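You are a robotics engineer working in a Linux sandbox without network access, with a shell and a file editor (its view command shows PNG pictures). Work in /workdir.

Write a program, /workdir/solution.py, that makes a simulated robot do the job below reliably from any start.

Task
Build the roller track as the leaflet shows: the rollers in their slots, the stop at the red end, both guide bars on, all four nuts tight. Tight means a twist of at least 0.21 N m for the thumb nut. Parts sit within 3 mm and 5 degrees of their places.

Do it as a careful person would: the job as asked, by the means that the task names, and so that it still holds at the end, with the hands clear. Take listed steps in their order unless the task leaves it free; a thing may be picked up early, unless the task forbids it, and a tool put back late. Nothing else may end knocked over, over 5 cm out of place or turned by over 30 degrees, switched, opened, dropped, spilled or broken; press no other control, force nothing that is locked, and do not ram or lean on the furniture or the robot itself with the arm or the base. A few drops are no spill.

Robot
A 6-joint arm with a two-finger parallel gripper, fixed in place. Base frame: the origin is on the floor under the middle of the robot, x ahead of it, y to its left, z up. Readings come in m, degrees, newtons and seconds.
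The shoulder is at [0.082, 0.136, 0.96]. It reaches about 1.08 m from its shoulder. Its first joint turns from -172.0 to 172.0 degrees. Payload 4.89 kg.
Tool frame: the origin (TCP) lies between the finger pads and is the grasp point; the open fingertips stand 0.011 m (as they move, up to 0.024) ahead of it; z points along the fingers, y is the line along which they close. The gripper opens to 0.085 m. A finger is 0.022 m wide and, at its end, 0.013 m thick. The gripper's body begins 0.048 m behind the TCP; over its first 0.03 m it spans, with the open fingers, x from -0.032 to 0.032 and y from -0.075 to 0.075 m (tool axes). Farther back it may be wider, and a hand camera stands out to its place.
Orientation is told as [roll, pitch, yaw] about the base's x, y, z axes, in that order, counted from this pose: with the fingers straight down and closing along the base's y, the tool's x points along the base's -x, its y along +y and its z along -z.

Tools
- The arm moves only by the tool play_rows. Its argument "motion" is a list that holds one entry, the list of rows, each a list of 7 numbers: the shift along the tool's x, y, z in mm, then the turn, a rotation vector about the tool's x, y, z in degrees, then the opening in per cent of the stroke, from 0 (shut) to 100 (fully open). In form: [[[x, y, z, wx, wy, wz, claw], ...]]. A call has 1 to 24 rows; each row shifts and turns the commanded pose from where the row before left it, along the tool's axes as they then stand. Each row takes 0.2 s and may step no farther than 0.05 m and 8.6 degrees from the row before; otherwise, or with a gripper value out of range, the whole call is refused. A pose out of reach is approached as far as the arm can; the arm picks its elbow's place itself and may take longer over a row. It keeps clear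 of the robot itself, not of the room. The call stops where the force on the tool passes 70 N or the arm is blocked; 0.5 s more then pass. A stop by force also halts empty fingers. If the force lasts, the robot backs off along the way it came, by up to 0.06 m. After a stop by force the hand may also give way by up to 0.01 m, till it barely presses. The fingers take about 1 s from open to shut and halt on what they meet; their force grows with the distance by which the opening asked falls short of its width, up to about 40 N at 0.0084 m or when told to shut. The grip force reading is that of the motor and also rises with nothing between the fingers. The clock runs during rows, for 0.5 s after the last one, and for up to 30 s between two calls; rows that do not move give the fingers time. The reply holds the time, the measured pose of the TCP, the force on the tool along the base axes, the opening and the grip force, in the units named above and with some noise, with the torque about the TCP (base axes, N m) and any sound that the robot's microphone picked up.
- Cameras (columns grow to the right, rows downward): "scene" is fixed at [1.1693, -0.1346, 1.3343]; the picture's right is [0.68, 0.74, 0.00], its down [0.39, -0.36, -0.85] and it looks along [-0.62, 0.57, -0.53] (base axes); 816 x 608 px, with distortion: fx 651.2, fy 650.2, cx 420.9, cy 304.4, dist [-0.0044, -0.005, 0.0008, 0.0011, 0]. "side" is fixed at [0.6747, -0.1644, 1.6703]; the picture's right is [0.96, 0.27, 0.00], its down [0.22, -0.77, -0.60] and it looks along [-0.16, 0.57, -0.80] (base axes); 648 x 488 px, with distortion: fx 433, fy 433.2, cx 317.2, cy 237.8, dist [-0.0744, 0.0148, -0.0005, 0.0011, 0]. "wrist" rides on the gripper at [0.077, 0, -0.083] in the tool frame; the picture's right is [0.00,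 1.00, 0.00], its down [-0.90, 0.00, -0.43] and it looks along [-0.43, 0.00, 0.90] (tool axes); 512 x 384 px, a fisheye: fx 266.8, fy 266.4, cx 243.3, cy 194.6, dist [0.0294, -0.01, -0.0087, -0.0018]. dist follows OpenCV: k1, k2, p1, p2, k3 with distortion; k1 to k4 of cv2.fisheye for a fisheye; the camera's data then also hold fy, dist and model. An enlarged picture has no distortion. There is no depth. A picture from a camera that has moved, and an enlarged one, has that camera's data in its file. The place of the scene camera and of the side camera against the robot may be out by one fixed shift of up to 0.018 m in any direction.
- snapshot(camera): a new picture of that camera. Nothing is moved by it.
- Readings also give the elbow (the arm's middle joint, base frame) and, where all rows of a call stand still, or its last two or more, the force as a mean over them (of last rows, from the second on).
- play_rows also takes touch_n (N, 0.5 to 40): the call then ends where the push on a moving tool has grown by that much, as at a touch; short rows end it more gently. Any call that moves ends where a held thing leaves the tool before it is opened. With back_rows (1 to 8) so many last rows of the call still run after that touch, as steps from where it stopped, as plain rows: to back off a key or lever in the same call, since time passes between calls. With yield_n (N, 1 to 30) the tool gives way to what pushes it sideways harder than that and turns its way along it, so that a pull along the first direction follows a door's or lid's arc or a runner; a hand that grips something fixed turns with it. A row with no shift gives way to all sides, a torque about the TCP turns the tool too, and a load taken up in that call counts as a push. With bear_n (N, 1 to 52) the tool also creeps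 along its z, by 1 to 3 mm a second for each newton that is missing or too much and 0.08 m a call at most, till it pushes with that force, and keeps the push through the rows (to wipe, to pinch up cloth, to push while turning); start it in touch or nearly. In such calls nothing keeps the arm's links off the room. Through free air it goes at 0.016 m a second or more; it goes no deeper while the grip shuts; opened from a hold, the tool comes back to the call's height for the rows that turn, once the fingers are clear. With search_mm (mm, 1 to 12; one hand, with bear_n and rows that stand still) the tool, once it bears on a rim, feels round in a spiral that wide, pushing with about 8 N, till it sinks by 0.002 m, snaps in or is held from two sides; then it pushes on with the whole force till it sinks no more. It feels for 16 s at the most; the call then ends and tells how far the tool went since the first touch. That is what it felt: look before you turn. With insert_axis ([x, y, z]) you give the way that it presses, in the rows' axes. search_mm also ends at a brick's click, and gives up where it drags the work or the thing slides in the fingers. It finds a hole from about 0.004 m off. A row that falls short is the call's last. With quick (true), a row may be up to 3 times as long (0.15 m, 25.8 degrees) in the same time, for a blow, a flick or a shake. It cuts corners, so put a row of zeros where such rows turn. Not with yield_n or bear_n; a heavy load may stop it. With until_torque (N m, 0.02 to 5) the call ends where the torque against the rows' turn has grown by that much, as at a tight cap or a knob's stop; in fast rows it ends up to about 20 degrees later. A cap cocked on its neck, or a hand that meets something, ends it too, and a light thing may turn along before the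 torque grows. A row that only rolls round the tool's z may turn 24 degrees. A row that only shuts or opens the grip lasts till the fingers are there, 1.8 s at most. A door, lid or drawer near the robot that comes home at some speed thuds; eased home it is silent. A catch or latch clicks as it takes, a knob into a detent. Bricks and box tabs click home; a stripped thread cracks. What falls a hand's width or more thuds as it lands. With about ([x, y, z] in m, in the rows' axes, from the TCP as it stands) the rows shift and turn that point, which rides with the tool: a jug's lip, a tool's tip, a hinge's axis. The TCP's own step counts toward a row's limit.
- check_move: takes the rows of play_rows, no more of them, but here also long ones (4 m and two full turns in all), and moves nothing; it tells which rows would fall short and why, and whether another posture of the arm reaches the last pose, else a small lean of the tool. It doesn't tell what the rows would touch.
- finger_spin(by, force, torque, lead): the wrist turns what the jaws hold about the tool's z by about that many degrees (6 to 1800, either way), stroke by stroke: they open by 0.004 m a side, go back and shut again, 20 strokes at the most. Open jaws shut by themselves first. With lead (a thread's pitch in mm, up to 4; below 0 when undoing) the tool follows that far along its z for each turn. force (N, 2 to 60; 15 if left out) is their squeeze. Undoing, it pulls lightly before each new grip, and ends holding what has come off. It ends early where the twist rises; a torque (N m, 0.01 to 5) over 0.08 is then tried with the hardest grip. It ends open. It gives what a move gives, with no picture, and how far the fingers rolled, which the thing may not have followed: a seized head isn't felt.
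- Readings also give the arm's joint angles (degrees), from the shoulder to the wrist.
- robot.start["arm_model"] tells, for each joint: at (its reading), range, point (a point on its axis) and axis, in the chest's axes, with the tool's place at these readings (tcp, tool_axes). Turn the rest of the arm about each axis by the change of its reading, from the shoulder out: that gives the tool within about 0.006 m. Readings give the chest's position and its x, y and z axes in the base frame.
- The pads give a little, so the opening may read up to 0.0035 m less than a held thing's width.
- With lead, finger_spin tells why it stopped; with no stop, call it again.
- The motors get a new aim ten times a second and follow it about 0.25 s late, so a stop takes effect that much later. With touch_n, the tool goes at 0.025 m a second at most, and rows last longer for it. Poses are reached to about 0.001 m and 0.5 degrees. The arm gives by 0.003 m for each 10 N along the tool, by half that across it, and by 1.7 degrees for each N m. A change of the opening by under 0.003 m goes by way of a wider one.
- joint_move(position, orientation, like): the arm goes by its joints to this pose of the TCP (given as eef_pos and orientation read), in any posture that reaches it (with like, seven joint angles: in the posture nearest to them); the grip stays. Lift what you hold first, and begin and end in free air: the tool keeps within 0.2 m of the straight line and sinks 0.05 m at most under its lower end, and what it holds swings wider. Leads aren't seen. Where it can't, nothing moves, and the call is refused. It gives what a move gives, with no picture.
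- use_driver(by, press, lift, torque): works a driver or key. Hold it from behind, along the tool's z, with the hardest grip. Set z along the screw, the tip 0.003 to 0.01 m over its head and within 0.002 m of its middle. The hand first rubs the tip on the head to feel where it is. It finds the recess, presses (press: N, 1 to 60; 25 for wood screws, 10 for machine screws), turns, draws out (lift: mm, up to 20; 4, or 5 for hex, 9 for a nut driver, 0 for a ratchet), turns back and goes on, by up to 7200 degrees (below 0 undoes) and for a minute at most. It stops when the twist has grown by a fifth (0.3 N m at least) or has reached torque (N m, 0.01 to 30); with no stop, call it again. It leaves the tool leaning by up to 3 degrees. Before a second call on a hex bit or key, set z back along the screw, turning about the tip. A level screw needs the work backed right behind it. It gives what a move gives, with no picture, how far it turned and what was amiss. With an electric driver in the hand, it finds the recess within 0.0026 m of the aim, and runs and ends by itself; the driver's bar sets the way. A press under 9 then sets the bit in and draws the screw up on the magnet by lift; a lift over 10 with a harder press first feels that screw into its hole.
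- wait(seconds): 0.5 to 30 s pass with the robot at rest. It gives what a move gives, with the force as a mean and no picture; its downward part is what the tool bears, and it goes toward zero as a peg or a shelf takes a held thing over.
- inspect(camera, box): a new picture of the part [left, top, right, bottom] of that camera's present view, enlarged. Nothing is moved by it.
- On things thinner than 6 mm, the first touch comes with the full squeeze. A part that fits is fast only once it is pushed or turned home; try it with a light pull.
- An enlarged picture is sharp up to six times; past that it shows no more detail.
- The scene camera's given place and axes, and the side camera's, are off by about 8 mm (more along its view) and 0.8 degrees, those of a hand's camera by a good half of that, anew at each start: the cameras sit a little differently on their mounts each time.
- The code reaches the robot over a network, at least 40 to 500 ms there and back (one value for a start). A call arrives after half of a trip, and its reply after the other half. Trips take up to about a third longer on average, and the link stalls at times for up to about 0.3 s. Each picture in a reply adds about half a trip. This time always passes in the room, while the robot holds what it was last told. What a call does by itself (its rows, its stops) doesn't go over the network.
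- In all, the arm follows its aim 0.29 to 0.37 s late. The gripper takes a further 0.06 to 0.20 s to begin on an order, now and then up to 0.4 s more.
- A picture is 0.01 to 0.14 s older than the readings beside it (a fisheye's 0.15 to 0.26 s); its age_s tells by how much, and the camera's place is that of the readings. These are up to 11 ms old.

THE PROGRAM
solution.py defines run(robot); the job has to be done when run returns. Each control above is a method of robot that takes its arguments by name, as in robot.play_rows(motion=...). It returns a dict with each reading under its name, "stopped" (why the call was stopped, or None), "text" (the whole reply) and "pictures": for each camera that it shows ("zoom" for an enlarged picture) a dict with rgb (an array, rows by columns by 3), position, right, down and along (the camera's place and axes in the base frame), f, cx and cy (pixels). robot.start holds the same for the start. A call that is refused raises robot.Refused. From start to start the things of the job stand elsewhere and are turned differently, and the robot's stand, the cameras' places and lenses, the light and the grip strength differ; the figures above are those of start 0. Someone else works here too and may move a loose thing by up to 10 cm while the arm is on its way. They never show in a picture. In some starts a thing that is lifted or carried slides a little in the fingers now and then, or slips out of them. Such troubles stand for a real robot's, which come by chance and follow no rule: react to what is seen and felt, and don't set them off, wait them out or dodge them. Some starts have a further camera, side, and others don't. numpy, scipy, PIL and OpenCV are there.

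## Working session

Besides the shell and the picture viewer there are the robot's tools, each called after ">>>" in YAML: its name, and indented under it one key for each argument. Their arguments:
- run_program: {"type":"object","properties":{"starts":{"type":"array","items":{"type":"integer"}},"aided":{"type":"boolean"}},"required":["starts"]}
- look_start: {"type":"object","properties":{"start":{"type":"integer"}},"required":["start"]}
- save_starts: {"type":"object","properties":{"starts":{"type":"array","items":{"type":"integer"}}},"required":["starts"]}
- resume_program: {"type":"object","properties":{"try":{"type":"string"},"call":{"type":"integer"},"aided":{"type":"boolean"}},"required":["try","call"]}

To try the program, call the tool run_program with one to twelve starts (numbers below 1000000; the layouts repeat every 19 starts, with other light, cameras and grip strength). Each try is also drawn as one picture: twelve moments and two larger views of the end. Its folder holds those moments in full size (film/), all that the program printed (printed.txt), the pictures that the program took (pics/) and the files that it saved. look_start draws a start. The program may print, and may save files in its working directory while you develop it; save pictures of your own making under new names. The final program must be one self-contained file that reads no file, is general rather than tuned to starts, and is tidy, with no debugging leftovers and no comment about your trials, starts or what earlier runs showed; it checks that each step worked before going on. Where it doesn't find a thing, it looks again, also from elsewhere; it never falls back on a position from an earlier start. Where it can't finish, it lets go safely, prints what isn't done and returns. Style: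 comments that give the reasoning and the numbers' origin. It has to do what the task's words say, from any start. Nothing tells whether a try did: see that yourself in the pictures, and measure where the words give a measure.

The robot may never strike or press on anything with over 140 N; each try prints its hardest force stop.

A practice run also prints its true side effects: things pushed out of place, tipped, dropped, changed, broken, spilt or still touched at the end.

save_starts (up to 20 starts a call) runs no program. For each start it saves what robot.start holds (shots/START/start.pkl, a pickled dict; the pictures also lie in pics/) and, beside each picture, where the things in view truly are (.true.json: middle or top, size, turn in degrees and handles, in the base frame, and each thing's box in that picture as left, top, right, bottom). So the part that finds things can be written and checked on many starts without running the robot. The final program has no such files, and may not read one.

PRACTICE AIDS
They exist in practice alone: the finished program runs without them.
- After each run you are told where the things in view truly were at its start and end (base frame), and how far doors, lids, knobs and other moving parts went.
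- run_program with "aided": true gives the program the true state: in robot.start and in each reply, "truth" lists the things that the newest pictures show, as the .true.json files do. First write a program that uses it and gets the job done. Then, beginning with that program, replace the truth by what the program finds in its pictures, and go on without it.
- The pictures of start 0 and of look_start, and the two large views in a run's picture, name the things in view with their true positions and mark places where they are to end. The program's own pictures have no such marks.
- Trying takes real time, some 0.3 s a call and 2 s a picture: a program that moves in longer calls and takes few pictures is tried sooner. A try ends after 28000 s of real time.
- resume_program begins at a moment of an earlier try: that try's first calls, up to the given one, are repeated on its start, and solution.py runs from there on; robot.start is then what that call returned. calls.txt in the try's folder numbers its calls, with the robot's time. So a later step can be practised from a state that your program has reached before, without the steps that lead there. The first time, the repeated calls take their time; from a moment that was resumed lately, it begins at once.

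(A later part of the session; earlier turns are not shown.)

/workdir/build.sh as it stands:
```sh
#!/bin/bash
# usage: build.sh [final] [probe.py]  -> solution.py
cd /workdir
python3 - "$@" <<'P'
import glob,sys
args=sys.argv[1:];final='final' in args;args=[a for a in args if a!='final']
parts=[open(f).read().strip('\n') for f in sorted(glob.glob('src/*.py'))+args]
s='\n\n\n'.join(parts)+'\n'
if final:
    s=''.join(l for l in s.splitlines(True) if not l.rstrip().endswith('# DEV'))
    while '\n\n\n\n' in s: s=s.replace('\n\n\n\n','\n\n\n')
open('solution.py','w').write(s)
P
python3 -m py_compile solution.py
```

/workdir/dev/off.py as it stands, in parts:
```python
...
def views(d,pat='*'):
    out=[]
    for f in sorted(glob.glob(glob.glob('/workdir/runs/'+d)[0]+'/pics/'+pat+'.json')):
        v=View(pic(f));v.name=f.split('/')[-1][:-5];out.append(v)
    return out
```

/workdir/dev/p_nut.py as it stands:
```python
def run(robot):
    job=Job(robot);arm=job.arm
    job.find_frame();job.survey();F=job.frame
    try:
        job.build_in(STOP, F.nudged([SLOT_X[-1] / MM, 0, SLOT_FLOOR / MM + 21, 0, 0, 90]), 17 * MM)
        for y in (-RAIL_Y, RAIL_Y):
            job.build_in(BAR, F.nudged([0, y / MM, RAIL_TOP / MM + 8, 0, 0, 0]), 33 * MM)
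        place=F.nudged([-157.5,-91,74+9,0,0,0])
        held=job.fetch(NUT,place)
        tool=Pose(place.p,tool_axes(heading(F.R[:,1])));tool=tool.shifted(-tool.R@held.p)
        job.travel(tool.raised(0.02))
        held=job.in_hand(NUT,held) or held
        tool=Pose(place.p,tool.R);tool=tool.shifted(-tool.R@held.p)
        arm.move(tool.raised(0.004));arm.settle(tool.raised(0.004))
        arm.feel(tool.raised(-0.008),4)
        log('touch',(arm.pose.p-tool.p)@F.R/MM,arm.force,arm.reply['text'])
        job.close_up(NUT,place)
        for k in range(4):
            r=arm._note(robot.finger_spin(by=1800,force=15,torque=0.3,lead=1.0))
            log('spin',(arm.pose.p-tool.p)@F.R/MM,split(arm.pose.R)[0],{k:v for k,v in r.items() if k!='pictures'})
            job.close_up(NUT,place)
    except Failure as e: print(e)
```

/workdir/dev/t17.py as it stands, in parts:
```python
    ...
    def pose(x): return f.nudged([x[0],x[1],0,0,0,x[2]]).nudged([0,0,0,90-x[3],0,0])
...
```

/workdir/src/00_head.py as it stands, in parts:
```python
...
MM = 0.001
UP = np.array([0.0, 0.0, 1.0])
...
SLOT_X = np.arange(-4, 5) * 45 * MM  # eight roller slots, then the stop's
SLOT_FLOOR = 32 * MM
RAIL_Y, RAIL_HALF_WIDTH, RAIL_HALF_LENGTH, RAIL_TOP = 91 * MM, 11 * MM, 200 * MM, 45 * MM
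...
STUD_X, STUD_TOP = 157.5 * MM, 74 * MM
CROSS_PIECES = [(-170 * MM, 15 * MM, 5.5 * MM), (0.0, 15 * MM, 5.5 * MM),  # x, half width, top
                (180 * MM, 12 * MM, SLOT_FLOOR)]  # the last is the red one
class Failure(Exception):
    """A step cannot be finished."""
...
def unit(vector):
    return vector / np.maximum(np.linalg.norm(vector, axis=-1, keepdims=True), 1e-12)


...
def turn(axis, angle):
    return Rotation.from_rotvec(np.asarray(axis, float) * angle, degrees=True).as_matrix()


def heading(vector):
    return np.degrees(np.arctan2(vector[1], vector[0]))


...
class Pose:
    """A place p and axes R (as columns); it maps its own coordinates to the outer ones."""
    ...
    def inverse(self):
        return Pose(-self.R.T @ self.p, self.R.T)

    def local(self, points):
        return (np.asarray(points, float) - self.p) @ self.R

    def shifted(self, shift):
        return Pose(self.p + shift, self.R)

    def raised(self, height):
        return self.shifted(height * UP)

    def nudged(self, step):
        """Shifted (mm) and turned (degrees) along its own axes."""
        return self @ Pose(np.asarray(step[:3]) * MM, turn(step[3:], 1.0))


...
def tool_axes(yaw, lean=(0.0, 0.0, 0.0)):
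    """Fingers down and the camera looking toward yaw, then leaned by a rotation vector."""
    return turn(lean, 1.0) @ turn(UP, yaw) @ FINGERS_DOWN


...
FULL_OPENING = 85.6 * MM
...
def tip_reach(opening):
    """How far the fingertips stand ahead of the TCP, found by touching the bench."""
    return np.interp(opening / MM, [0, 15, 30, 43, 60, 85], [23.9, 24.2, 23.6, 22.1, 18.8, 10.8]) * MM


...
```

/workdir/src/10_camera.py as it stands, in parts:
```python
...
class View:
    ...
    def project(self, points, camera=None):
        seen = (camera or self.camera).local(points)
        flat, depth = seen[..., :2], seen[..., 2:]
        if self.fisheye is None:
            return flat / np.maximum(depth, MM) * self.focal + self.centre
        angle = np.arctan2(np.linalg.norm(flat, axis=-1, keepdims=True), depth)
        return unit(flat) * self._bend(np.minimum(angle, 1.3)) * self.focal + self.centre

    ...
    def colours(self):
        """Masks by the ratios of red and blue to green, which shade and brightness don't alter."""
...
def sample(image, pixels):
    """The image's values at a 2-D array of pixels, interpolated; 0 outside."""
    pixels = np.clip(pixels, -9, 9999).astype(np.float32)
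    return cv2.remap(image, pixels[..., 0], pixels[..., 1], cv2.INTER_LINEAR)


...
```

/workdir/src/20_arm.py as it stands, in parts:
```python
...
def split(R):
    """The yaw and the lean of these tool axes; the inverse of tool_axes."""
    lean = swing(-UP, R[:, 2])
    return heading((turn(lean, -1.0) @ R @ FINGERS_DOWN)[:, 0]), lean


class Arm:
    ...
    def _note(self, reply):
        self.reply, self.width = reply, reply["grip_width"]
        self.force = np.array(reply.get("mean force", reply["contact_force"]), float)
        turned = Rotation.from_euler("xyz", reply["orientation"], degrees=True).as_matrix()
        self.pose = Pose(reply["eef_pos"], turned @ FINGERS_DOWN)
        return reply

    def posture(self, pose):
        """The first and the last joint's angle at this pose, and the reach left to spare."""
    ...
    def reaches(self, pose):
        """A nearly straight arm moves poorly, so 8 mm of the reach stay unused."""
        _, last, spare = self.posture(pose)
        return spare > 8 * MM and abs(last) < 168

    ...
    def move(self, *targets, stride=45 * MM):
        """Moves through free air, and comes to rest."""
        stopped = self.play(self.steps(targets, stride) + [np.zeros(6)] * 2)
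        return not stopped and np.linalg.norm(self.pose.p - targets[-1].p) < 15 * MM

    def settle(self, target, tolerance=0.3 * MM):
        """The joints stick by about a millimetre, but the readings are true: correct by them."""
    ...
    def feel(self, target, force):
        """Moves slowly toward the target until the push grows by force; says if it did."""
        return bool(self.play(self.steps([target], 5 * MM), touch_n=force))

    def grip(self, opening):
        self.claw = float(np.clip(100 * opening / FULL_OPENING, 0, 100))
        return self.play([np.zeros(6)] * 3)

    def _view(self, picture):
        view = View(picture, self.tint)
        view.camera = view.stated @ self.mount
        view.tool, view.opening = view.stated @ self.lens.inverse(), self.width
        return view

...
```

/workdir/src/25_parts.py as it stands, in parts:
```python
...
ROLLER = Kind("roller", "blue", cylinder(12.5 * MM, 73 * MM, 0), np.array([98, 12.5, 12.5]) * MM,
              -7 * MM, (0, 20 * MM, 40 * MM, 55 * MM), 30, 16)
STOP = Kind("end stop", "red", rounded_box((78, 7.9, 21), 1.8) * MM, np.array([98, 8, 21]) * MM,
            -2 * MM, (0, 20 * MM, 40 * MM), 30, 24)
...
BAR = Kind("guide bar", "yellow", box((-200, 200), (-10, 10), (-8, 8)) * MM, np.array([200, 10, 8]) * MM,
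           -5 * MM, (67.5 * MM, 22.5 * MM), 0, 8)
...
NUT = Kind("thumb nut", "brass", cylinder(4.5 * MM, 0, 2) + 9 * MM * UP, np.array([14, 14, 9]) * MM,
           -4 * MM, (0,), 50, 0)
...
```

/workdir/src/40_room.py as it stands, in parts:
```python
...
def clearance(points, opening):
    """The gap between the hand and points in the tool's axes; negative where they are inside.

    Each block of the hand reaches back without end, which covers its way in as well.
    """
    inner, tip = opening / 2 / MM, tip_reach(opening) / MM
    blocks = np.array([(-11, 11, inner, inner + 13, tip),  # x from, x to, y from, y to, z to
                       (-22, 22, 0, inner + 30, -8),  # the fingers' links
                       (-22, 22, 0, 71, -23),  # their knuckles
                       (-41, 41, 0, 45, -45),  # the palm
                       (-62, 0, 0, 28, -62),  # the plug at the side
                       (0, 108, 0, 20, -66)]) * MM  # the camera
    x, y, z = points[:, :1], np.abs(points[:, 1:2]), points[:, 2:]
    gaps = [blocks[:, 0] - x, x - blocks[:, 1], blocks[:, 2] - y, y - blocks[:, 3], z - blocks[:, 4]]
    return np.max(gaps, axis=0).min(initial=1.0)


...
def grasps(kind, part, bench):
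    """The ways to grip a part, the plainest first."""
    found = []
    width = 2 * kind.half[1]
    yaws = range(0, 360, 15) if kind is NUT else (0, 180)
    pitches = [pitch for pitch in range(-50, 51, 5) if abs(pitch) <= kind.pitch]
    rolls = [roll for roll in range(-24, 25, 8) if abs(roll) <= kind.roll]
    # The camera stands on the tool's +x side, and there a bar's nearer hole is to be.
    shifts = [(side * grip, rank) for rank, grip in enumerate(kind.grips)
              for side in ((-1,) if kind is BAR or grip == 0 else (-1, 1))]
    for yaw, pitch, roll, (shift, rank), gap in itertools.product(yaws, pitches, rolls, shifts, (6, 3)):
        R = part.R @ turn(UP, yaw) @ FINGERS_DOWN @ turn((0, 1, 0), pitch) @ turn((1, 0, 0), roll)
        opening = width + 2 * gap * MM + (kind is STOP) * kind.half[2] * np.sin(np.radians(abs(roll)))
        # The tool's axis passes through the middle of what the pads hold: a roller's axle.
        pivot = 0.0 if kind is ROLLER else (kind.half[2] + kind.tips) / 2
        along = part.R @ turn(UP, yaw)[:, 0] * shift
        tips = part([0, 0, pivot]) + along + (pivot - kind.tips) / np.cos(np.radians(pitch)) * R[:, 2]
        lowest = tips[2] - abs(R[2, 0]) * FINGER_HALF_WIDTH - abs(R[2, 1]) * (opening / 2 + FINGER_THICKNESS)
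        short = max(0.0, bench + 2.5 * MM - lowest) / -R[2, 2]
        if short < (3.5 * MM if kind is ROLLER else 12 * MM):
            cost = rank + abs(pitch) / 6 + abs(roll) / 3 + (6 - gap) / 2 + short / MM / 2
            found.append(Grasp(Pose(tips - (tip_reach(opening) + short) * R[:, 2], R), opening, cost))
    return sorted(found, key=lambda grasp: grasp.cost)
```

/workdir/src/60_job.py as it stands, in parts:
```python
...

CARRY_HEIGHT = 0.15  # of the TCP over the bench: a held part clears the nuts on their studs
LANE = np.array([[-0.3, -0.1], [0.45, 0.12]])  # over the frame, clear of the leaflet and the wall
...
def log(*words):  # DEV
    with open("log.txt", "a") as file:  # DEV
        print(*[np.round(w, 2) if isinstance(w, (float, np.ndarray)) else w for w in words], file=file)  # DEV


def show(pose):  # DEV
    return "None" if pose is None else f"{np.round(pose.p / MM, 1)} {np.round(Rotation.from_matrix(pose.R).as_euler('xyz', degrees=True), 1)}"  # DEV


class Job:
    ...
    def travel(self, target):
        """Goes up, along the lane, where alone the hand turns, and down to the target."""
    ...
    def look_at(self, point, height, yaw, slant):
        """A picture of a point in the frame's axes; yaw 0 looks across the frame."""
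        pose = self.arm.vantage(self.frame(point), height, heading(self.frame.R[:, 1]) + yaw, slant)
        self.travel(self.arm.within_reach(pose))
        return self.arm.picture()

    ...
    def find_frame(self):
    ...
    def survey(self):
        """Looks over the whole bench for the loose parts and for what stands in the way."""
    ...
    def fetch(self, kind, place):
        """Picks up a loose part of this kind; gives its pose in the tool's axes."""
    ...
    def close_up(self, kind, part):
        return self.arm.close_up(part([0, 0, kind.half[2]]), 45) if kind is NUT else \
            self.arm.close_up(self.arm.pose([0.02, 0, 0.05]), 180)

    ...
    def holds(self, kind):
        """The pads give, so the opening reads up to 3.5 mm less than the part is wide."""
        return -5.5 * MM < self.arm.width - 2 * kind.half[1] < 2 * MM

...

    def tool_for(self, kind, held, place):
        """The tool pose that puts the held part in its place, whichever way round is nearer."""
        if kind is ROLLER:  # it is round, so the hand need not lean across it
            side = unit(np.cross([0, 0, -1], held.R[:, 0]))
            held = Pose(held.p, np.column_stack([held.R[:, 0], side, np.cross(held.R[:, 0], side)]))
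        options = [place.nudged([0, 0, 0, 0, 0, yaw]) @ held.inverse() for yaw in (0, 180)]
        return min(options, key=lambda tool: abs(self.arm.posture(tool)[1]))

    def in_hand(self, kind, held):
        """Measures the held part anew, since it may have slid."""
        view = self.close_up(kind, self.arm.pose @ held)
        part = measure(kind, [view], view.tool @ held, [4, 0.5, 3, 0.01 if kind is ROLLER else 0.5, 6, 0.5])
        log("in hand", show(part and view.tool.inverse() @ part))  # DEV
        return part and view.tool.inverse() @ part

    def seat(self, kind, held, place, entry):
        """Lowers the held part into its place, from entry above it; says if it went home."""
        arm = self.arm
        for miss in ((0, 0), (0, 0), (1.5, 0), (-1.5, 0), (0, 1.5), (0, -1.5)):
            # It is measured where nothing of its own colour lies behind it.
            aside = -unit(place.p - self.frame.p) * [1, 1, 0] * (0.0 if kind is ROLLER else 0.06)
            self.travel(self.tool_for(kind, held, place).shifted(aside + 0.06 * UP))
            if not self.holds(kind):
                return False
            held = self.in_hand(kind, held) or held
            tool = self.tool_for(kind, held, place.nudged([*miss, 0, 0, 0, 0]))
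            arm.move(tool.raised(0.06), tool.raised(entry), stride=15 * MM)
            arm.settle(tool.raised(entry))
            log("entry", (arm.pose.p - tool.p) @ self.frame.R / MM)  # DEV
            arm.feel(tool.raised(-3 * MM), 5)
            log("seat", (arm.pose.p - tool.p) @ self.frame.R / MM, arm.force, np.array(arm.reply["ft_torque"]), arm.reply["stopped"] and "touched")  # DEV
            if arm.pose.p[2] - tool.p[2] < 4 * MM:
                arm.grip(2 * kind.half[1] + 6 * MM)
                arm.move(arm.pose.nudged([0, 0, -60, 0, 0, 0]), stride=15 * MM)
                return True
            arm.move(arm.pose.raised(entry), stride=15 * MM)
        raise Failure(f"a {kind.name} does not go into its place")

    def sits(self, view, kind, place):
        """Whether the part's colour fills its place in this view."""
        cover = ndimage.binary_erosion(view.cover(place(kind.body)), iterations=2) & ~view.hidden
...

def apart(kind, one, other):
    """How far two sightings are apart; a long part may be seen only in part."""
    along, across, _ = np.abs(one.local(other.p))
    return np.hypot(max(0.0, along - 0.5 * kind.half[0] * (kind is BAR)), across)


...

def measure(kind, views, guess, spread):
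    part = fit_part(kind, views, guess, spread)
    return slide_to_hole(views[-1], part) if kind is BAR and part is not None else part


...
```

View /workdir/view/a.png

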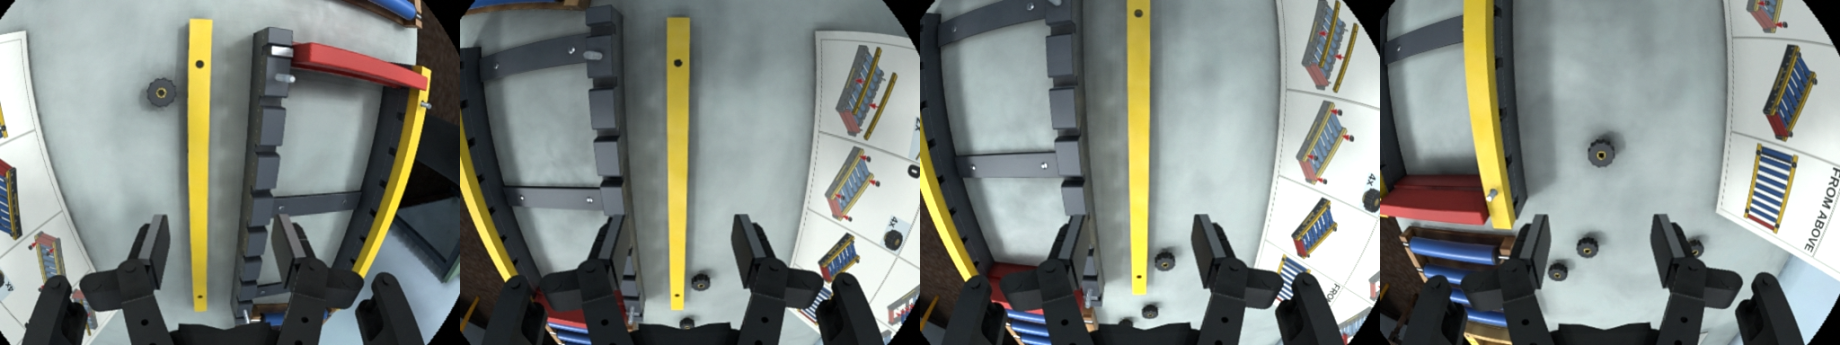

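```bash
cd /workdir && python3 - <<'E'
s=open('src/40_room.py').read()
s=s.replace('''                       (-22, 22, 0, inner + 30, -8),  # the fingers' links
                       (-22, 22, 0, 71, -23),  # their knuckles
''','''                       (-19, 19, 0, inner + 38, tip - 32),  # the fingers' links, found by touch
                       (-19, 19, 0, 72, -36),  # their knuckles
''')
open('src/40_room.py','w').write(s)
s=open('src/25_parts.py').read()
s+='''

def slide_to_ring(view, nut):
    """The nut slid across itself so that its brass ring lies where this view shows it, or None."""
    step = 0.15 * MM
    xs, ys = np.meshgrid(*[np.arange(-110, 111) * step] * 2)
    colour = np.log(sample(view.balanced, view.project(nut(np.dstack([xs, ys, 0 * xs + NUT.half[2]])))) + 6)
    brass = np.clip((colour[..., 0] - colour[..., 2]) / 0.4, 0, 1)
    radius = np.hypot(xs, ys)[65:-65, 65:-65] / MM
    # The bore shows more or less of its brass wall, so only the ring's outer rim is matched.
    ring, beyond = (3.3 < radius) & (radius < 4.5), (4.5 <= radius) & (radius < 6.5)
    match = cv2.matchTemplate(brass, (ring / ring.sum() - beyond / beyond.sum()).astype(np.float32), cv2.TM_CCORR)
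    _, best, _, at = cv2.minMaxLoc(match)
    log("ring", best)  # DEV
    return Pose(nut([*(np.array(at) - 65) * step, 0]), nut.R) if best > 0.3 else None
'''
open('src/25_parts.py','w').write(s)
s=open('src/60_job.py').read()
s=s.replace('''def measure(kind, views, guess, spread):
''','''def measure(kind, views, guess, spread):
    if kind is NUT:
        return slide_to_ring(views[-1], guess)
''')
open('src/60_job.py','w').write(s)
E
./build.sh dev/p_nut.py
```

```text
(no output)
```

>>> run_program:
  starts: [4]
  aided: true

```text
start 4: the program ran to its end; ended at 467 s after 187 calls; force stops 0; side effects: none; picture: runs/017_start4/film.png
truly, at the start (base frame, m): track roller middle [0.142, 0.779, 0.766], turned -59.0 degrees; track roller middle [0.171, 0.731, 0.766], turned -59.0 degrees; track roller middle [0.199, 0.683, 0.766], turned -59.0 degrees; track roller middle [0.228, 0.635, 0.766], turned -59.0 degrees; track roller middle [0.6, 0.267, 0.766], turned -45.0 degrees; track roller middle [0.64, 0.228, 0.766], turned -45.0 degrees; track roller middle [0.679, 0.188, 0.766], turned -45.0 degrees; track roller middle [0.719, 0.149, 0.766], turned -45.0 degrees; end stop middle [0.323, 0.849, 0.761], turned 30.0 degrees; guide bar middle [0.649, 0.607, 0.748], turned 138.0 degrees; guide bar middle [0.52, 0.565, 0.748], turned -43.0 degrees; thumb nut middle [0.732, 0.411, 0.749], turned -50.0 degrees; thumb nut middle [0.736, 0.345, 0.749], turned -146.0 degrees; thumb nut middle [0.653, 0.513, 0.749], turned -176.0 degrees; thumb nut middle [0.842, 0.506, 0.749], turned 163.0 degrees; roller holder middle [0.185, 0.707, 0.755], turned -59.0 degrees
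truly, at the end (base frame, m): track roller middle [0.142, 0.779, 0.766], turned -59.0 degrees; track roller middle [0.171, 0.731, 0.766], turned -59.0 degrees; track roller middle [0.199, 0.683, 0.766], turned -59.0 degrees; track roller middle [0.228, 0.635, 0.766], turned -59.0 degrees; track roller middle [0.6, 0.267, 0.766], turned -45.0 degrees; track roller middle [0.64, 0.228, 0.766], turned -45.0 degrees; track roller middle [0.679, 0.188, 0.766], turned -45.0 degrees; track roller middle [0.719, 0.149, 0.766], turned -45.0 degrees; end stop middle [0.548, 0.349, 0.793], turned -45.0 degrees; guide bar middle [0.355, 0.413, 0.793], turned 135.0 degrees; guide bar middle [0.485, 0.542, 0.793], turned 135.0 degrees; thumb nut middle [0.732, 0.411, 0.749], turned -50.0 degrees; thumb nut middle [0.736, 0.345, 0.749], turned -146.0 degrees; thumb nut middle [0.245, 0.524, 0.81], turned -117.0 degrees; thumb nut middle [0.842, 0.506, 0.749], turned 163.0 degrees; roller holder middle [0.185, 0.707, 0.755], turned -59.0 degrees
```

```bash
cd /workdir && cat runs/017_start4/log.txt | grep -v '^\(time_s\|eef_pos\|orient\|contact\|ft_t\|grip_w\|finger_f\|joint\|elbow\|chest\)' | tail -n +16 | cut -c1-1500 | head -70
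```

```text
entry [ 0.56  0.26 32.59]
seat [-0.71 -0.03 -0.11] [ 0.6 -0.4  1.2] [0.18 0.23 0.03] touched
sits guide bar 11314 1.0
locate guide bar [  9.5 131.4   8. ] [0.  0.  1.8] [  8.1 131.2   8. ] [-0.  -0.   1.8]
drag [-0.9  27.99  0.  ] [-1.08 28.12 -0.12] [-2.2 -1.8  7.9] time_s: 196.4
locate guide bar [  5.2 160.1   8. ] [   0.     0.  -177.2] [  7.6 160.1   8. ] [   0.     0.  -177.2]
locate guide bar [  7.6 160.4   8. ] [   0.    0. -177.] [  7.7 160.4   8. ] [  -0.     0.  -177.2]
near [  7.5 160.    8. ] [   0.     0.  -177.2] grasp [-67.5   0.   18.4] [180.   0. 180.] 32.0
take: miss [ 0.8  -0.73 -0.43] [-0.6 -0.4  0.1] None
lifted [-67.9   0.   19.3] [-1.799e+02  1.000e-01  1.798e+02] 19.9 [-0.01 -0.1  -1.23] [-0.05 -0.09  0.03]
in hand [-68.7   0.2  20. ] [-179.9    1.4  179.8]
entry [ 0.51 -0.57 33.09]
seat [-1.26  0.77 -2.21] [-0.4  0.6  1.4] [-0.33 -0.3   0.  ] None
sits guide bar 10894 1.0
ring 0.5
locate thumb nut [138.8 189.8   9. ] [ 0.  0. 45.] [138.5 189.8   9. ] [ 0.  0. 45.]
ring 0.93
near [139.3 190.7   9. ] [ 0.  0. 45.] grasp [ 0.   0.  18.4] [180.   0. 135.] 40.0
take: miss [-0.13 -0.32  0.55] [-0.6  0.   0.5] None
lifted [ 0.1  0.  18. ] [180.    0.  135.1] 27.3 [-0.04  0.2   0.  ] [ 0.   -0.01  0.  ]
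ring 0.95
in hand [ 0.2  0.1 18. ] [180.    0.  135.1]
touch [-0.32  0.99 -6.9 ] [-0.1  0.5 -0.1] time_s: 290.9
stopped in row 3: the force on the tool changed by as much as was asked; the commanded pose now lies on the row's line, as far along as the tool got
spin [-0.46  0.14 -8.8 ] -95.6 {'stopped': None, 'text': 'time_s: 355.9\neef_pos: [0.2448, 0.5243, 0.8322]\norientation: [0.4, 0.0, -95.6]\ncontact_force: [0.0, 0.1, 0.3]\nmean force: [-0.04, 0.09, -0.16]\nft_torque: [-0.02, -0.01, 0.01]\ngrip_width: 0.0413\nfinger_force: 0.1\njoint angles: [56.8, 22.6, 0.0, 112.7, 135.5, 90.4, 152.4]\nelbow: [0.1425, 0.1403, 1.3527]\nchest position: [0.0001, -0.0, 0.96]\nchest axes: [[1.0, 0.0, 0.0], [0.0, 1.0, 0.0], [0.0, 0.0, 1.0]]\nfingers rolled: 1040.0\nstrokes: 7', 'time_s': 355.9, 'eef_pos': [0.2448, 0.5243, 0.8322], 'orientation': [0.4, 0.0, -95.6], 'contact_force': [0.0, 0.1, 0.3], 'mean force': [-0.04, 0.09, -0.16], 'ft_torque': [-0.02, -0.01, 0.01], 'grip_width': 0.0413, 'finger_force': 0.1, 'joint angles': [56.8, 22.6, 0.0, 112.7, 135.5, 90.4, 152.4], 'elbow': [0.1425, 0.1403, 1.3527], 'chest position': [0.0001, -0.0, 0.96], 'chest axes': [[1.0, 0.0, 0.0], [0.0, 1.0, 0.0], [0.0, 0.0, 1.0]], 'fingers rolled': 1040.0, 'strokes': 7, 'truth': [{'name': 'track roller', 'centre': [0.142, 0.779, 0.766], 'size': [0.025, 0.196, 0.025], 'yaw': -59.0, 'tilt': 0, 'foot_top_z': [0.754, 0.778]}, {'name': 'track roller', 'centre': [0.171, 0.731, 0.766], 'size': [0.025, 0.196, 0.025], 'yaw': -59.0, 'tilt': 0, 'foot_top_z': [0.754, 0.778]}, {'name': 'track roller', 'centre': [0.199, 0.683, 0.766], 'size': [0.025, 0.196, 0.025], 'yaw': -59.0, 'tilt': 0, 'foot_top_z': [0.754, 0.778]}, {'name': 'track roller', 'centre': [0.228, 0.635, 0.766], 'size'
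spin [-0.18  0.28 -9.6 ] -95.5 {'stopped': None, 'text': 'time_s: 419.3\neef_pos: [0.2451, 0.5242, 0.8314]\norientation: [-0.3, -0.3, -95.5]\ncontact_force: [-0.1, 0.2, 0.4]\nmean force: [0.1, -0.13, 0.08]\nft_torque: [0.02, -0.02, -0.01]\ngrip_width: 0.0413\nfinger_force: 0.0\njoint angles: [56.6, 22.7, 0.0, 112.4, 134.7, 89.9, 152.1]\nelbow: [0.1449, 0.1396, 1.3501]\nchest position: [0.0001, -0.0, 0.96]\nchest axes: [[1.0, 0.0, 0.0], [0.0, 1.0, 0.0], [0.0, 0.0, 1.0]]\nfingers rolled: 900.0\nstrokes: 6', 'time_s': 419.3, 'eef_pos': [0.2451, 0.5242, 0.8314], 'orientation': [-0.3, -0.3, -95.5], 'contact_force': [-0.1, 0.2, 0.4], 'mean force': [0.1, -0.13, 0.08], 'ft_torque': [0.02, -0.02, -0.01], 'grip_width': 0.0413, 'finger_force': 0.0, 'joint angles': [56.6, 22.7, 0.0, 112.4, 134.7, 89.9, 152.1], 'elbow': [0.1449, 0.1396, 1.3501], 'chest position': [0.0001, -0.0, 0.96], 'chest axes': [[1.0, 0.0, 0.0], [0.0, 1.0, 0.0], [0.0, 0.0, 1.0]], 'fingers rolled': 900.0, 'strokes': 6, 'truth': [{'name': 'track roller', 'centre': [0.142, 0.779, 0.766], 'size': [0.025, 0.196, 0.025], 'yaw': -59.0, 'tilt': 0, 'foot_top_z': [0.754, 0.778]}, {'name': 'track roller', 'centre': [0.171, 0.731, 0.766], 'size': [0.025, 0.196, 0.025], 'yaw': -59.0, 'tilt': 0, 'foot_top_z': [0.754, 0.778]}, {'name': 'track roller', 'centre': [0.199, 0.683, 0.766], 'size': [0.025, 0.196, 0.025], 'yaw': -59.0, 'tilt': 0, 'foot_top_z': [0.754, 0.778]}, {'name': 'track roller', 'centre': [0.228, 0.635, 0.766], 'size'
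spin [-0.39  0.35 -9.7 ] 81.0 {'stopped': 'the twist at the wrist rose to the torque asked for', 'text': 'time_s: 455.0\neef_pos: [0.245, 0.5244, 0.8313]\norientation: [0.1, 0.3, 81.0]\ncontact_force: [0.9, 0.1, -1.1]\nmean force: [0.17, -0.1, 0.08]\nft_torque: [-0.02, -0.03, 0.03]\ngrip_width: 0.0413\nfinger_force: 0.1\njoint angles: [56.6, 22.8, 0.0, 112.4, 134.9, 90.0, -24.4]\nelbow: [0.1449, 0.1396, 1.3501]\nchest position: [0.0001, -0.0, 0.96]\nchest axes: [[1.0, 0.0, 0.0], [0.0, 1.0, 0.0], [0.0, 0.0, 1.0]]\nfingers rolled: 230.0\nstrokes: 4\nstopped: the twist at the wrist rose to the torque asked for', 'time_s': 455.0, 'eef_pos': [0.245, 0.5244, 0.8313], 'orientation': [0.1, 0.3, 81.0], 'contact_force': [0.9, 0.1, -1.1], 'mean force': [0.17, -0.1, 0.08], 'ft_torque': [-0.02, -0.03, 0.03], 'grip_width': 0.0413, 'finger_force': 0.1, 'joint angles': [56.6, 22.8, 0.0, 112.4, 134.9, 90.0, -24.4], 'elbow': [0.1449, 0.1396, 1.3501], 'chest position': [0.0001, -0.0, 0.96], 'chest axes': [[1.0, 0.0, 0.0], [0.0, 1.0, 0.0], [0.0, 0.0, 1.0]], 'fingers rolled': 230.0, 'strokes': 4, 'truth': [{'name': 'track roller', 'centre': [0.142, 0.779, 0.766], 'size': [0.025, 0.196, 0.025], 'yaw': -59.0, 'tilt': 0, 'foot_top_z': [0.754, 0.778]}, {'name': 'track roller', 'centre': [0.171, 0.731, 0.766], 'size': [0.025, 0.196, 0.025], 'yaw': -59.0, 'tilt': 0, 'foot_top_z': [0.754, 0.778]}, {'name': 'track roller', 'centre': [0.199, 0.683, 0.766], 'size': [0.025, 0.196, 0.025], 'yaw': -59.0, 'til
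spin [-0.39  0.35 -9.7 ] 78.6 {'stopped': 'the twist at the wrist rose to the torque asked for', 'text': 'time_s: 467.1\neef_pos: [0.245, 0.5244, 0.8313]\norientation: [0.1, 0.3, 78.6]\ncontact_force: [0.1, -0.2, -0.3]\nmean force: [0.13, -0.19, 0.05]\nft_torque: [0.02, 0.03, -0.04]\ngrip_width: 0.0413\nfinger_force: 0.2\njoint angles: [56.6, 22.8, 0.0, 112.4, 134.9, 90.0, -21.9]\nelbow: [0.1449, 0.1396, 1.3501]\nchest position: [0.0001, -0.0, 0.96]\nchest axes: [[1.0, 0.0, 0.0], [0.0, 1.0, 0.0], [0.0, 0.0, 1.0]]\nfingers rolled: 1.0\nstrokes: 2\nstopped: the twist at the wrist rose to the torque asked for', 'time_s': 467.1, 'eef_pos': [0.245, 0.5244, 0.8313], 'orientation': [0.1, 0.3, 78.6], 'contact_force': [0.1, -0.2, -0.3], 'mean force': [0.13, -0.19, 0.05], 'ft_torque': [0.02, 0.03, -0.04], 'grip_width': 0.0413, 'finger_force': 0.2, 'joint angles': [56.6, 22.8, 0.0, 112.4, 134.9, 90.0, -21.9], 'elbow': [0.1449, 0.1396, 1.3501], 'chest position': [0.0001, -0.0, 0.96], 'chest axes': [[1.0, 0.0, 0.0], [0.0, 1.0, 0.0], [0.0, 0.0, 1.0]], 'fingers rolled': 1.0, 'strokes': 2, 'truth': [{'name': 'track roller', 'centre': [0.142, 0.779, 0.766], 'size': [0.025, 0.196, 0.025], 'yaw': -59.0, 'tilt': 0, 'foot_top_z': [0.754, 0.778]}, {'name': 'track roller', 'centre': [0.171, 0.731, 0.766], 'size': [0.025, 0.196, 0.025], 'yaw': -59.0, 'tilt': 0, 'foot_top_z': [0.754, 0.778]}, {'name': 'track roller', 'centre': [0.199, 0.683, 0.766], 'size': [0.025, 0.196, 0.025], 'yaw': -59.0, 'tilt'
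```

```bash
cd /workdir && python3 - <<'E'
s=open('src/40_room.py').read()
s=s.replace("pitches = [pitch for pitch in range(-50, 51, 5) if abs(pitch) <= kind.pitch]","pitches = [pitch for pitch in range(-15, 51, 5) if abs(pitch) <= kind.pitch]  # below 0 the camera dips")
open('src/40_room.py','w').write(s)
s=open('src/60_job.py').read()
a=s.index('    def tool_for(');b=s.index('def apart(')
new='''    def tool_for(self, kind, held, place):
        """The tool pose that puts the held part in its place, the way round that has most room."""
        if kind is ROLLER:  # it is round, so the hand need not lean across it
            side = unit(np.cross([0, 0, -1], held.R[:, 0]))
            held = Pose(held.p, np.column_stack([held.R[:, 0], side, np.cross(held.R[:, 0], side)]))
        obstacles = self.obstacles(kind, place)

        def cost(tool):
            gap = clearance(tool.local(obstacles), 2 * kind.half[1] + 6 * MM)
            return abs(self.arm.posture(tool)[1]) / 90 - min(gap / MM, 3) + 99 * (not self.arm.reaches(tool))

        return min((place.nudged([0, 0, 0, 0, 0, yaw]) @ held.inverse()
                    for yaw in range(0, 360, 15 if kind is NUT else 180)), key=cost)

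    def in_hand(self, kind, held):
        """Measures the held part anew, since it may have slid."""
        view = self.close_up(kind, self.arm.pose @ held)
        part = measure(kind, [view], view.tool @ held, [4, 0.5, 2, 0.01 if kind is ROLLER else 0.5, 6, 0.5])
        log("in hand", show(part and view.tool.inverse() @ part))  # DEV
        return part and view.tool.inverse() @ part

    def seat(self, kind, held, place, entry):
        """Lowers the held part into its place, from entry above it; says if it went home."""
        arm = self.arm
        for miss in ((0, 0), (0, 0), (1.5, 0), (-1.5, 0), (0, 1.5), (0, -1.5)):
            # It is measured where nothing of its own colour lies behind it.
            aside = -unit(place.p - self.frame.p) * [1, 1, 0] * (0.0 if kind in (ROLLER, NUT) else 0.06)
            self.travel(self.tool_for(kind, held, place).shifted(aside + 0.06 * UP))
            if not self.holds(kind):
                log("lost", arm.width / MM, arm.reply["text"][-300:])  # DEV
                return False
            held = self.in_hand(kind, held) or held
            tool = self.tool_for(kind, held, place.nudged([*miss, 0, 0, 0, 0]))
            arm.move(tool.raised(0.06), tool.raised(entry), stride=15 * MM)
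            arm.settle(tool.raised(entry))
            log("entry", (arm.pose.p - tool.p) @ self.frame.R / MM)  # DEV
            arm.feel(tool.raised(-3 * MM), 5)
            log("seat", (arm.pose.p - tool.p) @ self.frame.R / MM, arm.force, np.array(arm.reply["ft_torque"]), arm.reply["stopped"] and "touched")  # DEV
            if arm.pose.p[2] - tool.p[2] < 4 * MM:
                arm.grip(2 * kind.half[1] + 6 * MM)
                arm.move(arm.pose.nudged([0, 0, -60, 0, 0, 0]), stride=15 * MM)
                return True
            arm.move(arm.pose.raised(entry), stride=15 * MM)
        raise Failure(f"a {kind.name} does not go into its place")

    def sits(self, view, kind, place):
        """Whether the part's colour fills its place in this view."""
        if kind is NUT:
            nut = slide_to_ring(view, place)
            log("sits nut", show(nut and place.inverse() @ nut))  # DEV
            return nut is not None and np.linalg.norm(nut.p - place.p) < 4 * MM
        cover = ndimage.binary_erosion(view.cover(place(kind.body)), iterations=2) & ~view.hidden
        filled = ndimage.binary_fill_holes(view.colours[kind.colour])[cover]
        log("sits", kind.name, len(filled), float(filled.mean()))  # DEV
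        return len(filled) > 100 and filled.mean() > 0.9

    def build_in(self, kind, place, entry):
        for _ in range(4):
            if self.seat(kind, self.fetch(kind, place), place, entry):
                if self.sits(self.close_up(kind, place), kind, place):
                    self.built.append((kind, place))
                    return
            self.loose[kind] = []  # wherever it fell, it has to be found again
        raise Failure(f"a {kind.name} does not stay in its place")

    def tighten(self, x, y):
        """Screws down the nut that sits on this stud."""
        arm, opening = self.arm, 2 * NUT.half[1] + 10 * MM
        # At the red end the fingers have to sweep over the stop.
        tips = (STOP_TOP if x > 0 else BAR_TOP + 5 * MM) + 1.5 * MM
        tool = Pose(self.frame([x, y, tips + tip_reach(2 * NUT.half[1])]), tool_axes(heading(self.frame.R[:, 1])))
        arm.grip(opening)
        self.travel(tool.raised(0.03))
        arm.feel(tool, 4)
        for _ in range(10):
            arm.settle(Pose(tool.p, tool_axes(split(arm.pose.R)[0])))
            stopped, rolled = arm.spin(450, TIGHT)
            log("spin", (arm.pose.p - tool.p) @ self.frame.R / MM, split(arm.pose.R)[0], rolled, stopped, [(t["centre"], t["yaw"]) for t in arm.reply.get("truth", []) if t["name"] == "thumb nut" and np.linalg.norm(t["centre"] - tool.p) < 0.05])  # DEV
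            if stopped and rolled < 20:
                break
        arm.move(tool.raised(0.04), stride=15 * MM)
        arm.grip(0.0)
        arm.feel(tool.raised(-3 * MM), 3)
        log("nut top", (self.frame.local(arm.pose.p)[2] - tip_reach(0.0)) / MM)  # DEV
        arm.move(tool.raised(0.04), stride=15 * MM)

    def place(self, x, y, z, yaw):
        return Pose(self.frame([x, y, z]), self.frame.R @ turn(UP, yaw))

    def build(self):
        self.find_frame()
        self.survey()
        for x in SLOT_X[:-1]:  # the axle is 8 mm thick; the body sinks 22 mm between the rails
            self.build_in(ROLLER, self.place(x, 0, SLOT_FLOOR + 4 * MM, 90), 25 * MM)
        self.build_in(STOP, self.place(SLOT_X[-1], 0, STOP_TOP - STOP.half[2], 90), 17 * MM)
        for y in (-RAIL_Y, RAIL_Y):
            self.build_in(BAR, self.place(0, y, BAR_TOP - BAR.half[2], 0), 33 * MM)
        for x, y in itertools.product((STUD_X, -STUD_X), (RAIL_Y, -RAIL_Y)):
            self.build_in(NUT, self.place(x, y, THREAD_START + NUT.half[2], 0), 11 * MM)
            self.tighten(x, y)
        self.arm.grip(FULL_OPENING)
        self.look_at([0, 0, 0], 0.36, 0, 10)


'''
s=s[:a]+new+s[b:]
s=s.replace("CARRY_HEIGHT =","TIGHT = 0.35  # N m: the task's 0.21 and a margin for the noise of the reading\nCARRY_HEIGHT =",1)
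open('src/60_job.py','w').write(s)
s=open('src/00_head.py').read()
s=s.replace('''CROSS_PIECES =''','''STOP_TOP, BAR_TOP = 74 * MM, 61 * MM  # when they are built in
THREAD_START = 67 * MM  # a nut's foot drops this low on its stud before the thread takes it
CROSS_PIECES =''',1)
open('src/00_head.py','w').write(s)
s=open('src/20_arm.py').read()
s=s.replace('''    def _view(self''','''    def spin(self, angle, torque):
        """Screws down what is between the fingers; gives why it stopped, and how far it turned."""
        reply = self._note(self.robot.finger_spin(by=angle, force=15, torque=torque, lead=1.0))  # M6
        self.claw = 100 * self.width / FULL_OPENING
        return reply["stopped"], reply["fingers rolled"]

    def _view(self''')
open('src/20_arm.py','w').write(s)
E
./build.sh
```

```text
(no output)
```

>>> run_program:
  starts: [4]
  aided: true

```text
start 4: the program ran to its end; ended at 1769 s after 671 calls; force stops 0; side effects: none; picture: runs/018_start4/film.png
truly, at the start (base frame, m): track roller middle [0.142, 0.779, 0.766], turned -59.0 degrees; track roller middle [0.171, 0.731, 0.766], turned -59.0 degrees; track roller middle [0.199, 0.683, 0.766], turned -59.0 degrees; track roller middle [0.228, 0.635, 0.766], turned -59.0 degrees; track roller middle [0.6, 0.267, 0.766], turned -45.0 degrees; track roller middle [0.64, 0.228, 0.766], turned -45.0 degrees; track roller middle [0.679, 0.188, 0.766], turned -45.0 degrees; track roller middle [0.719, 0.149, 0.766], turned -45.0 degrees; end stop middle [0.323, 0.849, 0.761], turned 30.0 degrees; guide bar middle [0.649, 0.607, 0.748], turned 138.0 degrees; guide bar middle [0.52, 0.565, 0.748], turned -43.0 degrees; thumb nut middle [0.732, 0.411, 0.749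], turned -50.0 degrees; thumb nut middle [0.736, 0.345, 0.749], turned -146.0 degrees; thumb nut middle [0.653, 0.513, 0.749], turned -176.0 degrees; thumb nut middle [0.842, 0.506, 0.749], turned 163.0 degrees; roller holder middle [0.185, 0.707, 0.755], turned -59.0 degrees
truly, at the end (base frame, m): track roller middle [0.515, 0.381, 0.776], turned -45.0 degrees; track roller middle [0.356, 0.54, 0.776], turned -45.0 degrees; track roller middle [0.325, 0.573, 0.776], turned -45.0 degrees; track roller middle [0.292, 0.603, 0.776], turned -45.0 degrees; track roller middle [0.388, 0.509, 0.776], turned -45.0 degrees; track roller middle [0.42, 0.476, 0.776], turned -45.0 degrees; track roller middle [0.452, 0.444, 0.776], turned -45.0 degrees; track roller middle [0.484, 0.413, 0.776], turned -45.0 degrees; end stop middle [0.548, 0.35, 0.793], turned -45.0 degrees; guide bar middle [0.356, 0.412, 0.793], turned -45.0 degrees; guide bar middle [0.484, 0.542, 0.793], turned 135.0 degrees; thumb nut middle [0.245, 0.524, 0.81], turned -115.0 degrees; thumb nut middle [0.468, 0.302, 0.81], turned 104.0 degrees; thumb nut middle [0.596, 0.43, 0.81], turned 149.0 degrees; thumb nut middle [0.374, 0.653, 0.81], turned 142.0 degrees; roller holder middle [0.185, 0.707, 0.755], turned -59.0 degrees
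```

```bash
cd /workdir; cat runs/018_start4/log.txt | grep -v '^\(time_s\|eef_pos\|orient\|contact\|ft_t\|grip_w\|finger_f\|joint\|elbow\|chest\|locate\|near\|ring\|lifted\|take\|entry\)' | cut -c1-200 | head -120
```

```text
frame [420.5 476.6 740. ] [  0.    0.  -45.1] mount [-2.  -4.7 -9.8] [0.1 0.5 0. ] 0.58
survey [8, 1, 2, 4] end -0.54 [  5.7 380.8 133.5] [64.   0.   5.9]
in hand [-0.8 -0.  15.2] [-179.8    0.7  180. ]
seat [-0.31 -0.77  0.12] [1.6 0.9 2.4] [-0.13  0.1   0.02] None
sits roller 6428 1.0
in hand [-1.3 -0.  16. ] [179.9   1.  180. ]
seat [-0.16  0.73  0.15] [ 0.7 -0.6  2.2] [ 0.28 -0.26  0.01] None
sits roller 6460 1.0
in hand [-0.5 -0.  16.7] [-179.6    1.  -179.8]
seat [-0.31  0.63  0.53] [-0.2  0.4 -0.3] [ 0.02  0.   -0.01] touched
sits roller 6120 1.0
in hand [-0.2 -0.  13.9] [ 179.8    0.  -179.9]
seat [-0.86  0.22 -0.08] [ 0.5  0.3 -0.3] [ 0.07 -0.09 -0.01] touched
sits roller 6391 1.0
in hand [-0.4  0.  14.3] [-179.9   -0.5 -180. ]
seat [-0.06  0.72 -0.01] [0.2 1.  1.5] [ 0.12 -0.09 -0.01] touched
sits roller 6368 1.0
in hand [-1.  -0.  14.3] [-1.799e+02 -1.000e-01  1.799e+02]
seat [ 0.02  0.34 -0.27] [-0.6  0.1  2.3] [-0.13  0.12  0.01] touched
sits roller 6336 1.0
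in hand [-0.7  0.  13.8] [ 180.    -1.  -179.9]
seat [-0.26  0.09 11.79] [ 1.6  2.7 -0.6] [ 0.06 -0.02 -0.02] touched
in hand [-0.6 -0.  12.9] [ 180.    -0.8 -179.9]
seat [-0.24  0.21  0.03] [ 1.  -0.2 -0.6] [ 0.14 -0.14  0.01] touched
sits roller 6451 1.0
in hand [-1.2  0.  16.4] [180.    0.9 179.8]
seat [-0.13  0.14  0.12] [ 0.   0.7 -0.1] [ 0.16 -0.11  0.06] touched
sits roller 6091 1.0
in hand [-0.1 -0.  20.5] [180.    0.3 179.9]
seat [0.05 0.41 0.39] [-0.6 -1.6  2.7] [-0.14  0.11  0.01] touched
sits end stop 4541 1.0
in hand [-66.6   0.1  19.1] [-1.797e+02  1.000e-01  1.799e+02]
seat [-0.32 -0.11  0.35] [ 0.  -0.5  0.6] [ 0.03  0.02 -0.02] touched
sits guide bar 11243 1.0
drag [-0.92 27.98  0.  ] [ 0.5  27.28 -0.24] [-1.2 -2.5  8.5] time_s: 518.3
in hand [-68.5  -0.   18.3] [-180.     0.5  179.9]
seat [-1.2   0.05 -0.43] [ 0.4 -0.7  0.8] [-0.01  0.01 -0.03] touched
sits guide bar 10882 1.0
in hand [ 0.   0.  18.5] [-179.9   -0.2  135. ]
seat [0.03 0.66 0.1 ] [ 1.5  0.9 -1.1] [-0.1   0.17  0.02] touched
sits nut [0.3 0.9 0. ] [0. 0. 0.]
spin [-0.23  0.84 -0.62] -44.9 450.0 None [([0.596, 0.43, 0.815], 92.0)]
spin [-0.87  1.05 -0.22] 44.9 450.0 None [([0.596, 0.43, 0.813], 1.0)]
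spin [-0.37  0.69 -1.22] -44.7 450.0 None [([0.596, 0.43, 0.812], -88.0)]
spin [-0.52  0.98 -1.22] 45.2 450.0 None [([0.596, 0.43, 0.811], -179.0)]
spin [-0.09  1.26  0.08] 16.2 374.0 the twist at the wrist rose to the torque asked for [([0.596, 0.43, 0.81], 152.0)]
spin [-0.66  0.41  0.28] 10.3 1.0 the twist at the wrist rose to the torque asked for [([0.596, 0.43, 0.81], 149.0)]
nut top 78.96
in hand [-0.9  0.1 18. ] [-179.9   -0.4 -135.1]
seat [-0.35 -0.54  6.9 ] [0.  0.7 1.9] [-0.01  0.02 -0.05] touched
in hand [-0.9  0.1 18. ] [-179.9   -0.4 -135.1]
seat [0.35 1.01 0.  ] [ 2.5  1.9 -0.7] [ 0.04 -0.07 -0.02] touched
sits nut [0.4 1.2 0. ] [0. 0. 0.]
spin [ 0.22  0.69 -0.72] -45.1 450.0 None [([0.468, 0.302, 0.815], 49.0)]
spin [-0.42  0.76 -0.52] 45.4 450.0 None [([0.468, 0.302, 0.813], -40.0)]
spin [-0.28  0.61 -0.12] -44.6 450.0 None [([0.468, 0.302, 0.812], -130.0)]
spin [-0.21  1.11 -0.72] -134.6 450.0 None [([0.468, 0.302, 0.811], 140.0)]
spin [-0.35  0.68 -0.02] 2.4 382.0 the twist at the wrist rose to the torque asked for [([0.468, 0.302, 0.81], 107.0)]
spin [-0.56  0.76  0.28] -1.8 1.0 the twist at the wrist rose to the torque asked for [([0.468, 0.302, 0.81], 104.0)]
nut top 78.96
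in hand [-0.3  0.1 18.8] [ 173.    -6.7 -134.9]
seat [ 0.13 -0.51  7.  ] [ 0.  -0.1  0.6] [-0.03 -0.02  0.01] touched
in hand [-0.3  0.1 18.8] [ 173.    -6.7 -134.9]
seat [-0.72  1.04 -0.2 ] [-0.5  0.1  0.1] [ 0.01 -0.11  0.01] touched
sits nut [-0.4  0.3  0. ] [0. 0. 0.]
spin [-0.6   0.4  -0.82] -44.9 450.0 None [([0.374, 0.653, 0.815], 89.0)]
spin [-0.81  0.33 -0.52] 44.8 450.0 None [([0.374, 0.653, 0.813], -1.0)]
spin [ 0.25  0.4  -0.72] -45.2 450.0 None [([0.374, 0.653, 0.812], -91.0)]
spin [-0.46  0.26 -0.92] 44.9 450.0 None [([0.374, 0.653, 0.811], 180.0)]
spin [-1.1   1.18 -0.12] 70.3 371.0 the twist at the wrist rose to the torque asked for [([0.374, 0.653, 0.81], 145.0)]
spin [-0.6   0.68  0.48] 65.9 0.0 the twist at the wrist rose to the torque asked for [([0.374, 0.653, 0.81], 142.0)]
nut top 78.86
survey [0, 0, 0, 1] end -0.54 [  5.7 382.  133.5] [64.   0.   5.9]
in hand [-0.9 -0.  18.9] [-1.796e+02 -1.000e-01 -8.990e+01]
seat [-0.17  0.15  0.  ] [ 0.5  1.3 -0.3] [ 0.03 -0.07  0.01] touched
sits nut [-0.5  0.5  0. ] [0. 0. 0.]
spin [-0.79  0.04 -1.22] -45.4 450.0 None [([0.245, 0.524, 0.815], -169.0)]
spin [-0.08  0.6   0.28] 44.6 450.0 None [([0.245, 0.524, 0.813], 103.0)]
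spin [-0.08  0.46 -0.62] -45.4 450.0 None [([0.245, 0.524, 0.812], 13.0)]
spin [-0.08  0.32 -0.92] 44.5 450.0 None [([0.245, 0.524, 0.811], -77.0)]
spin [-0.08  0.04 -0.12] 55.8 371.0 the twist at the wrist rose to the torque asked for [([0.245, 0.524, 0.81], -110.0)]
spin [-0.22  0.32  0.48] 50.3 1.0 the twist at the wrist rose to the torque asked for [([0.245, 0.524, 0.81], -115.0)]
nut top 78.86
```

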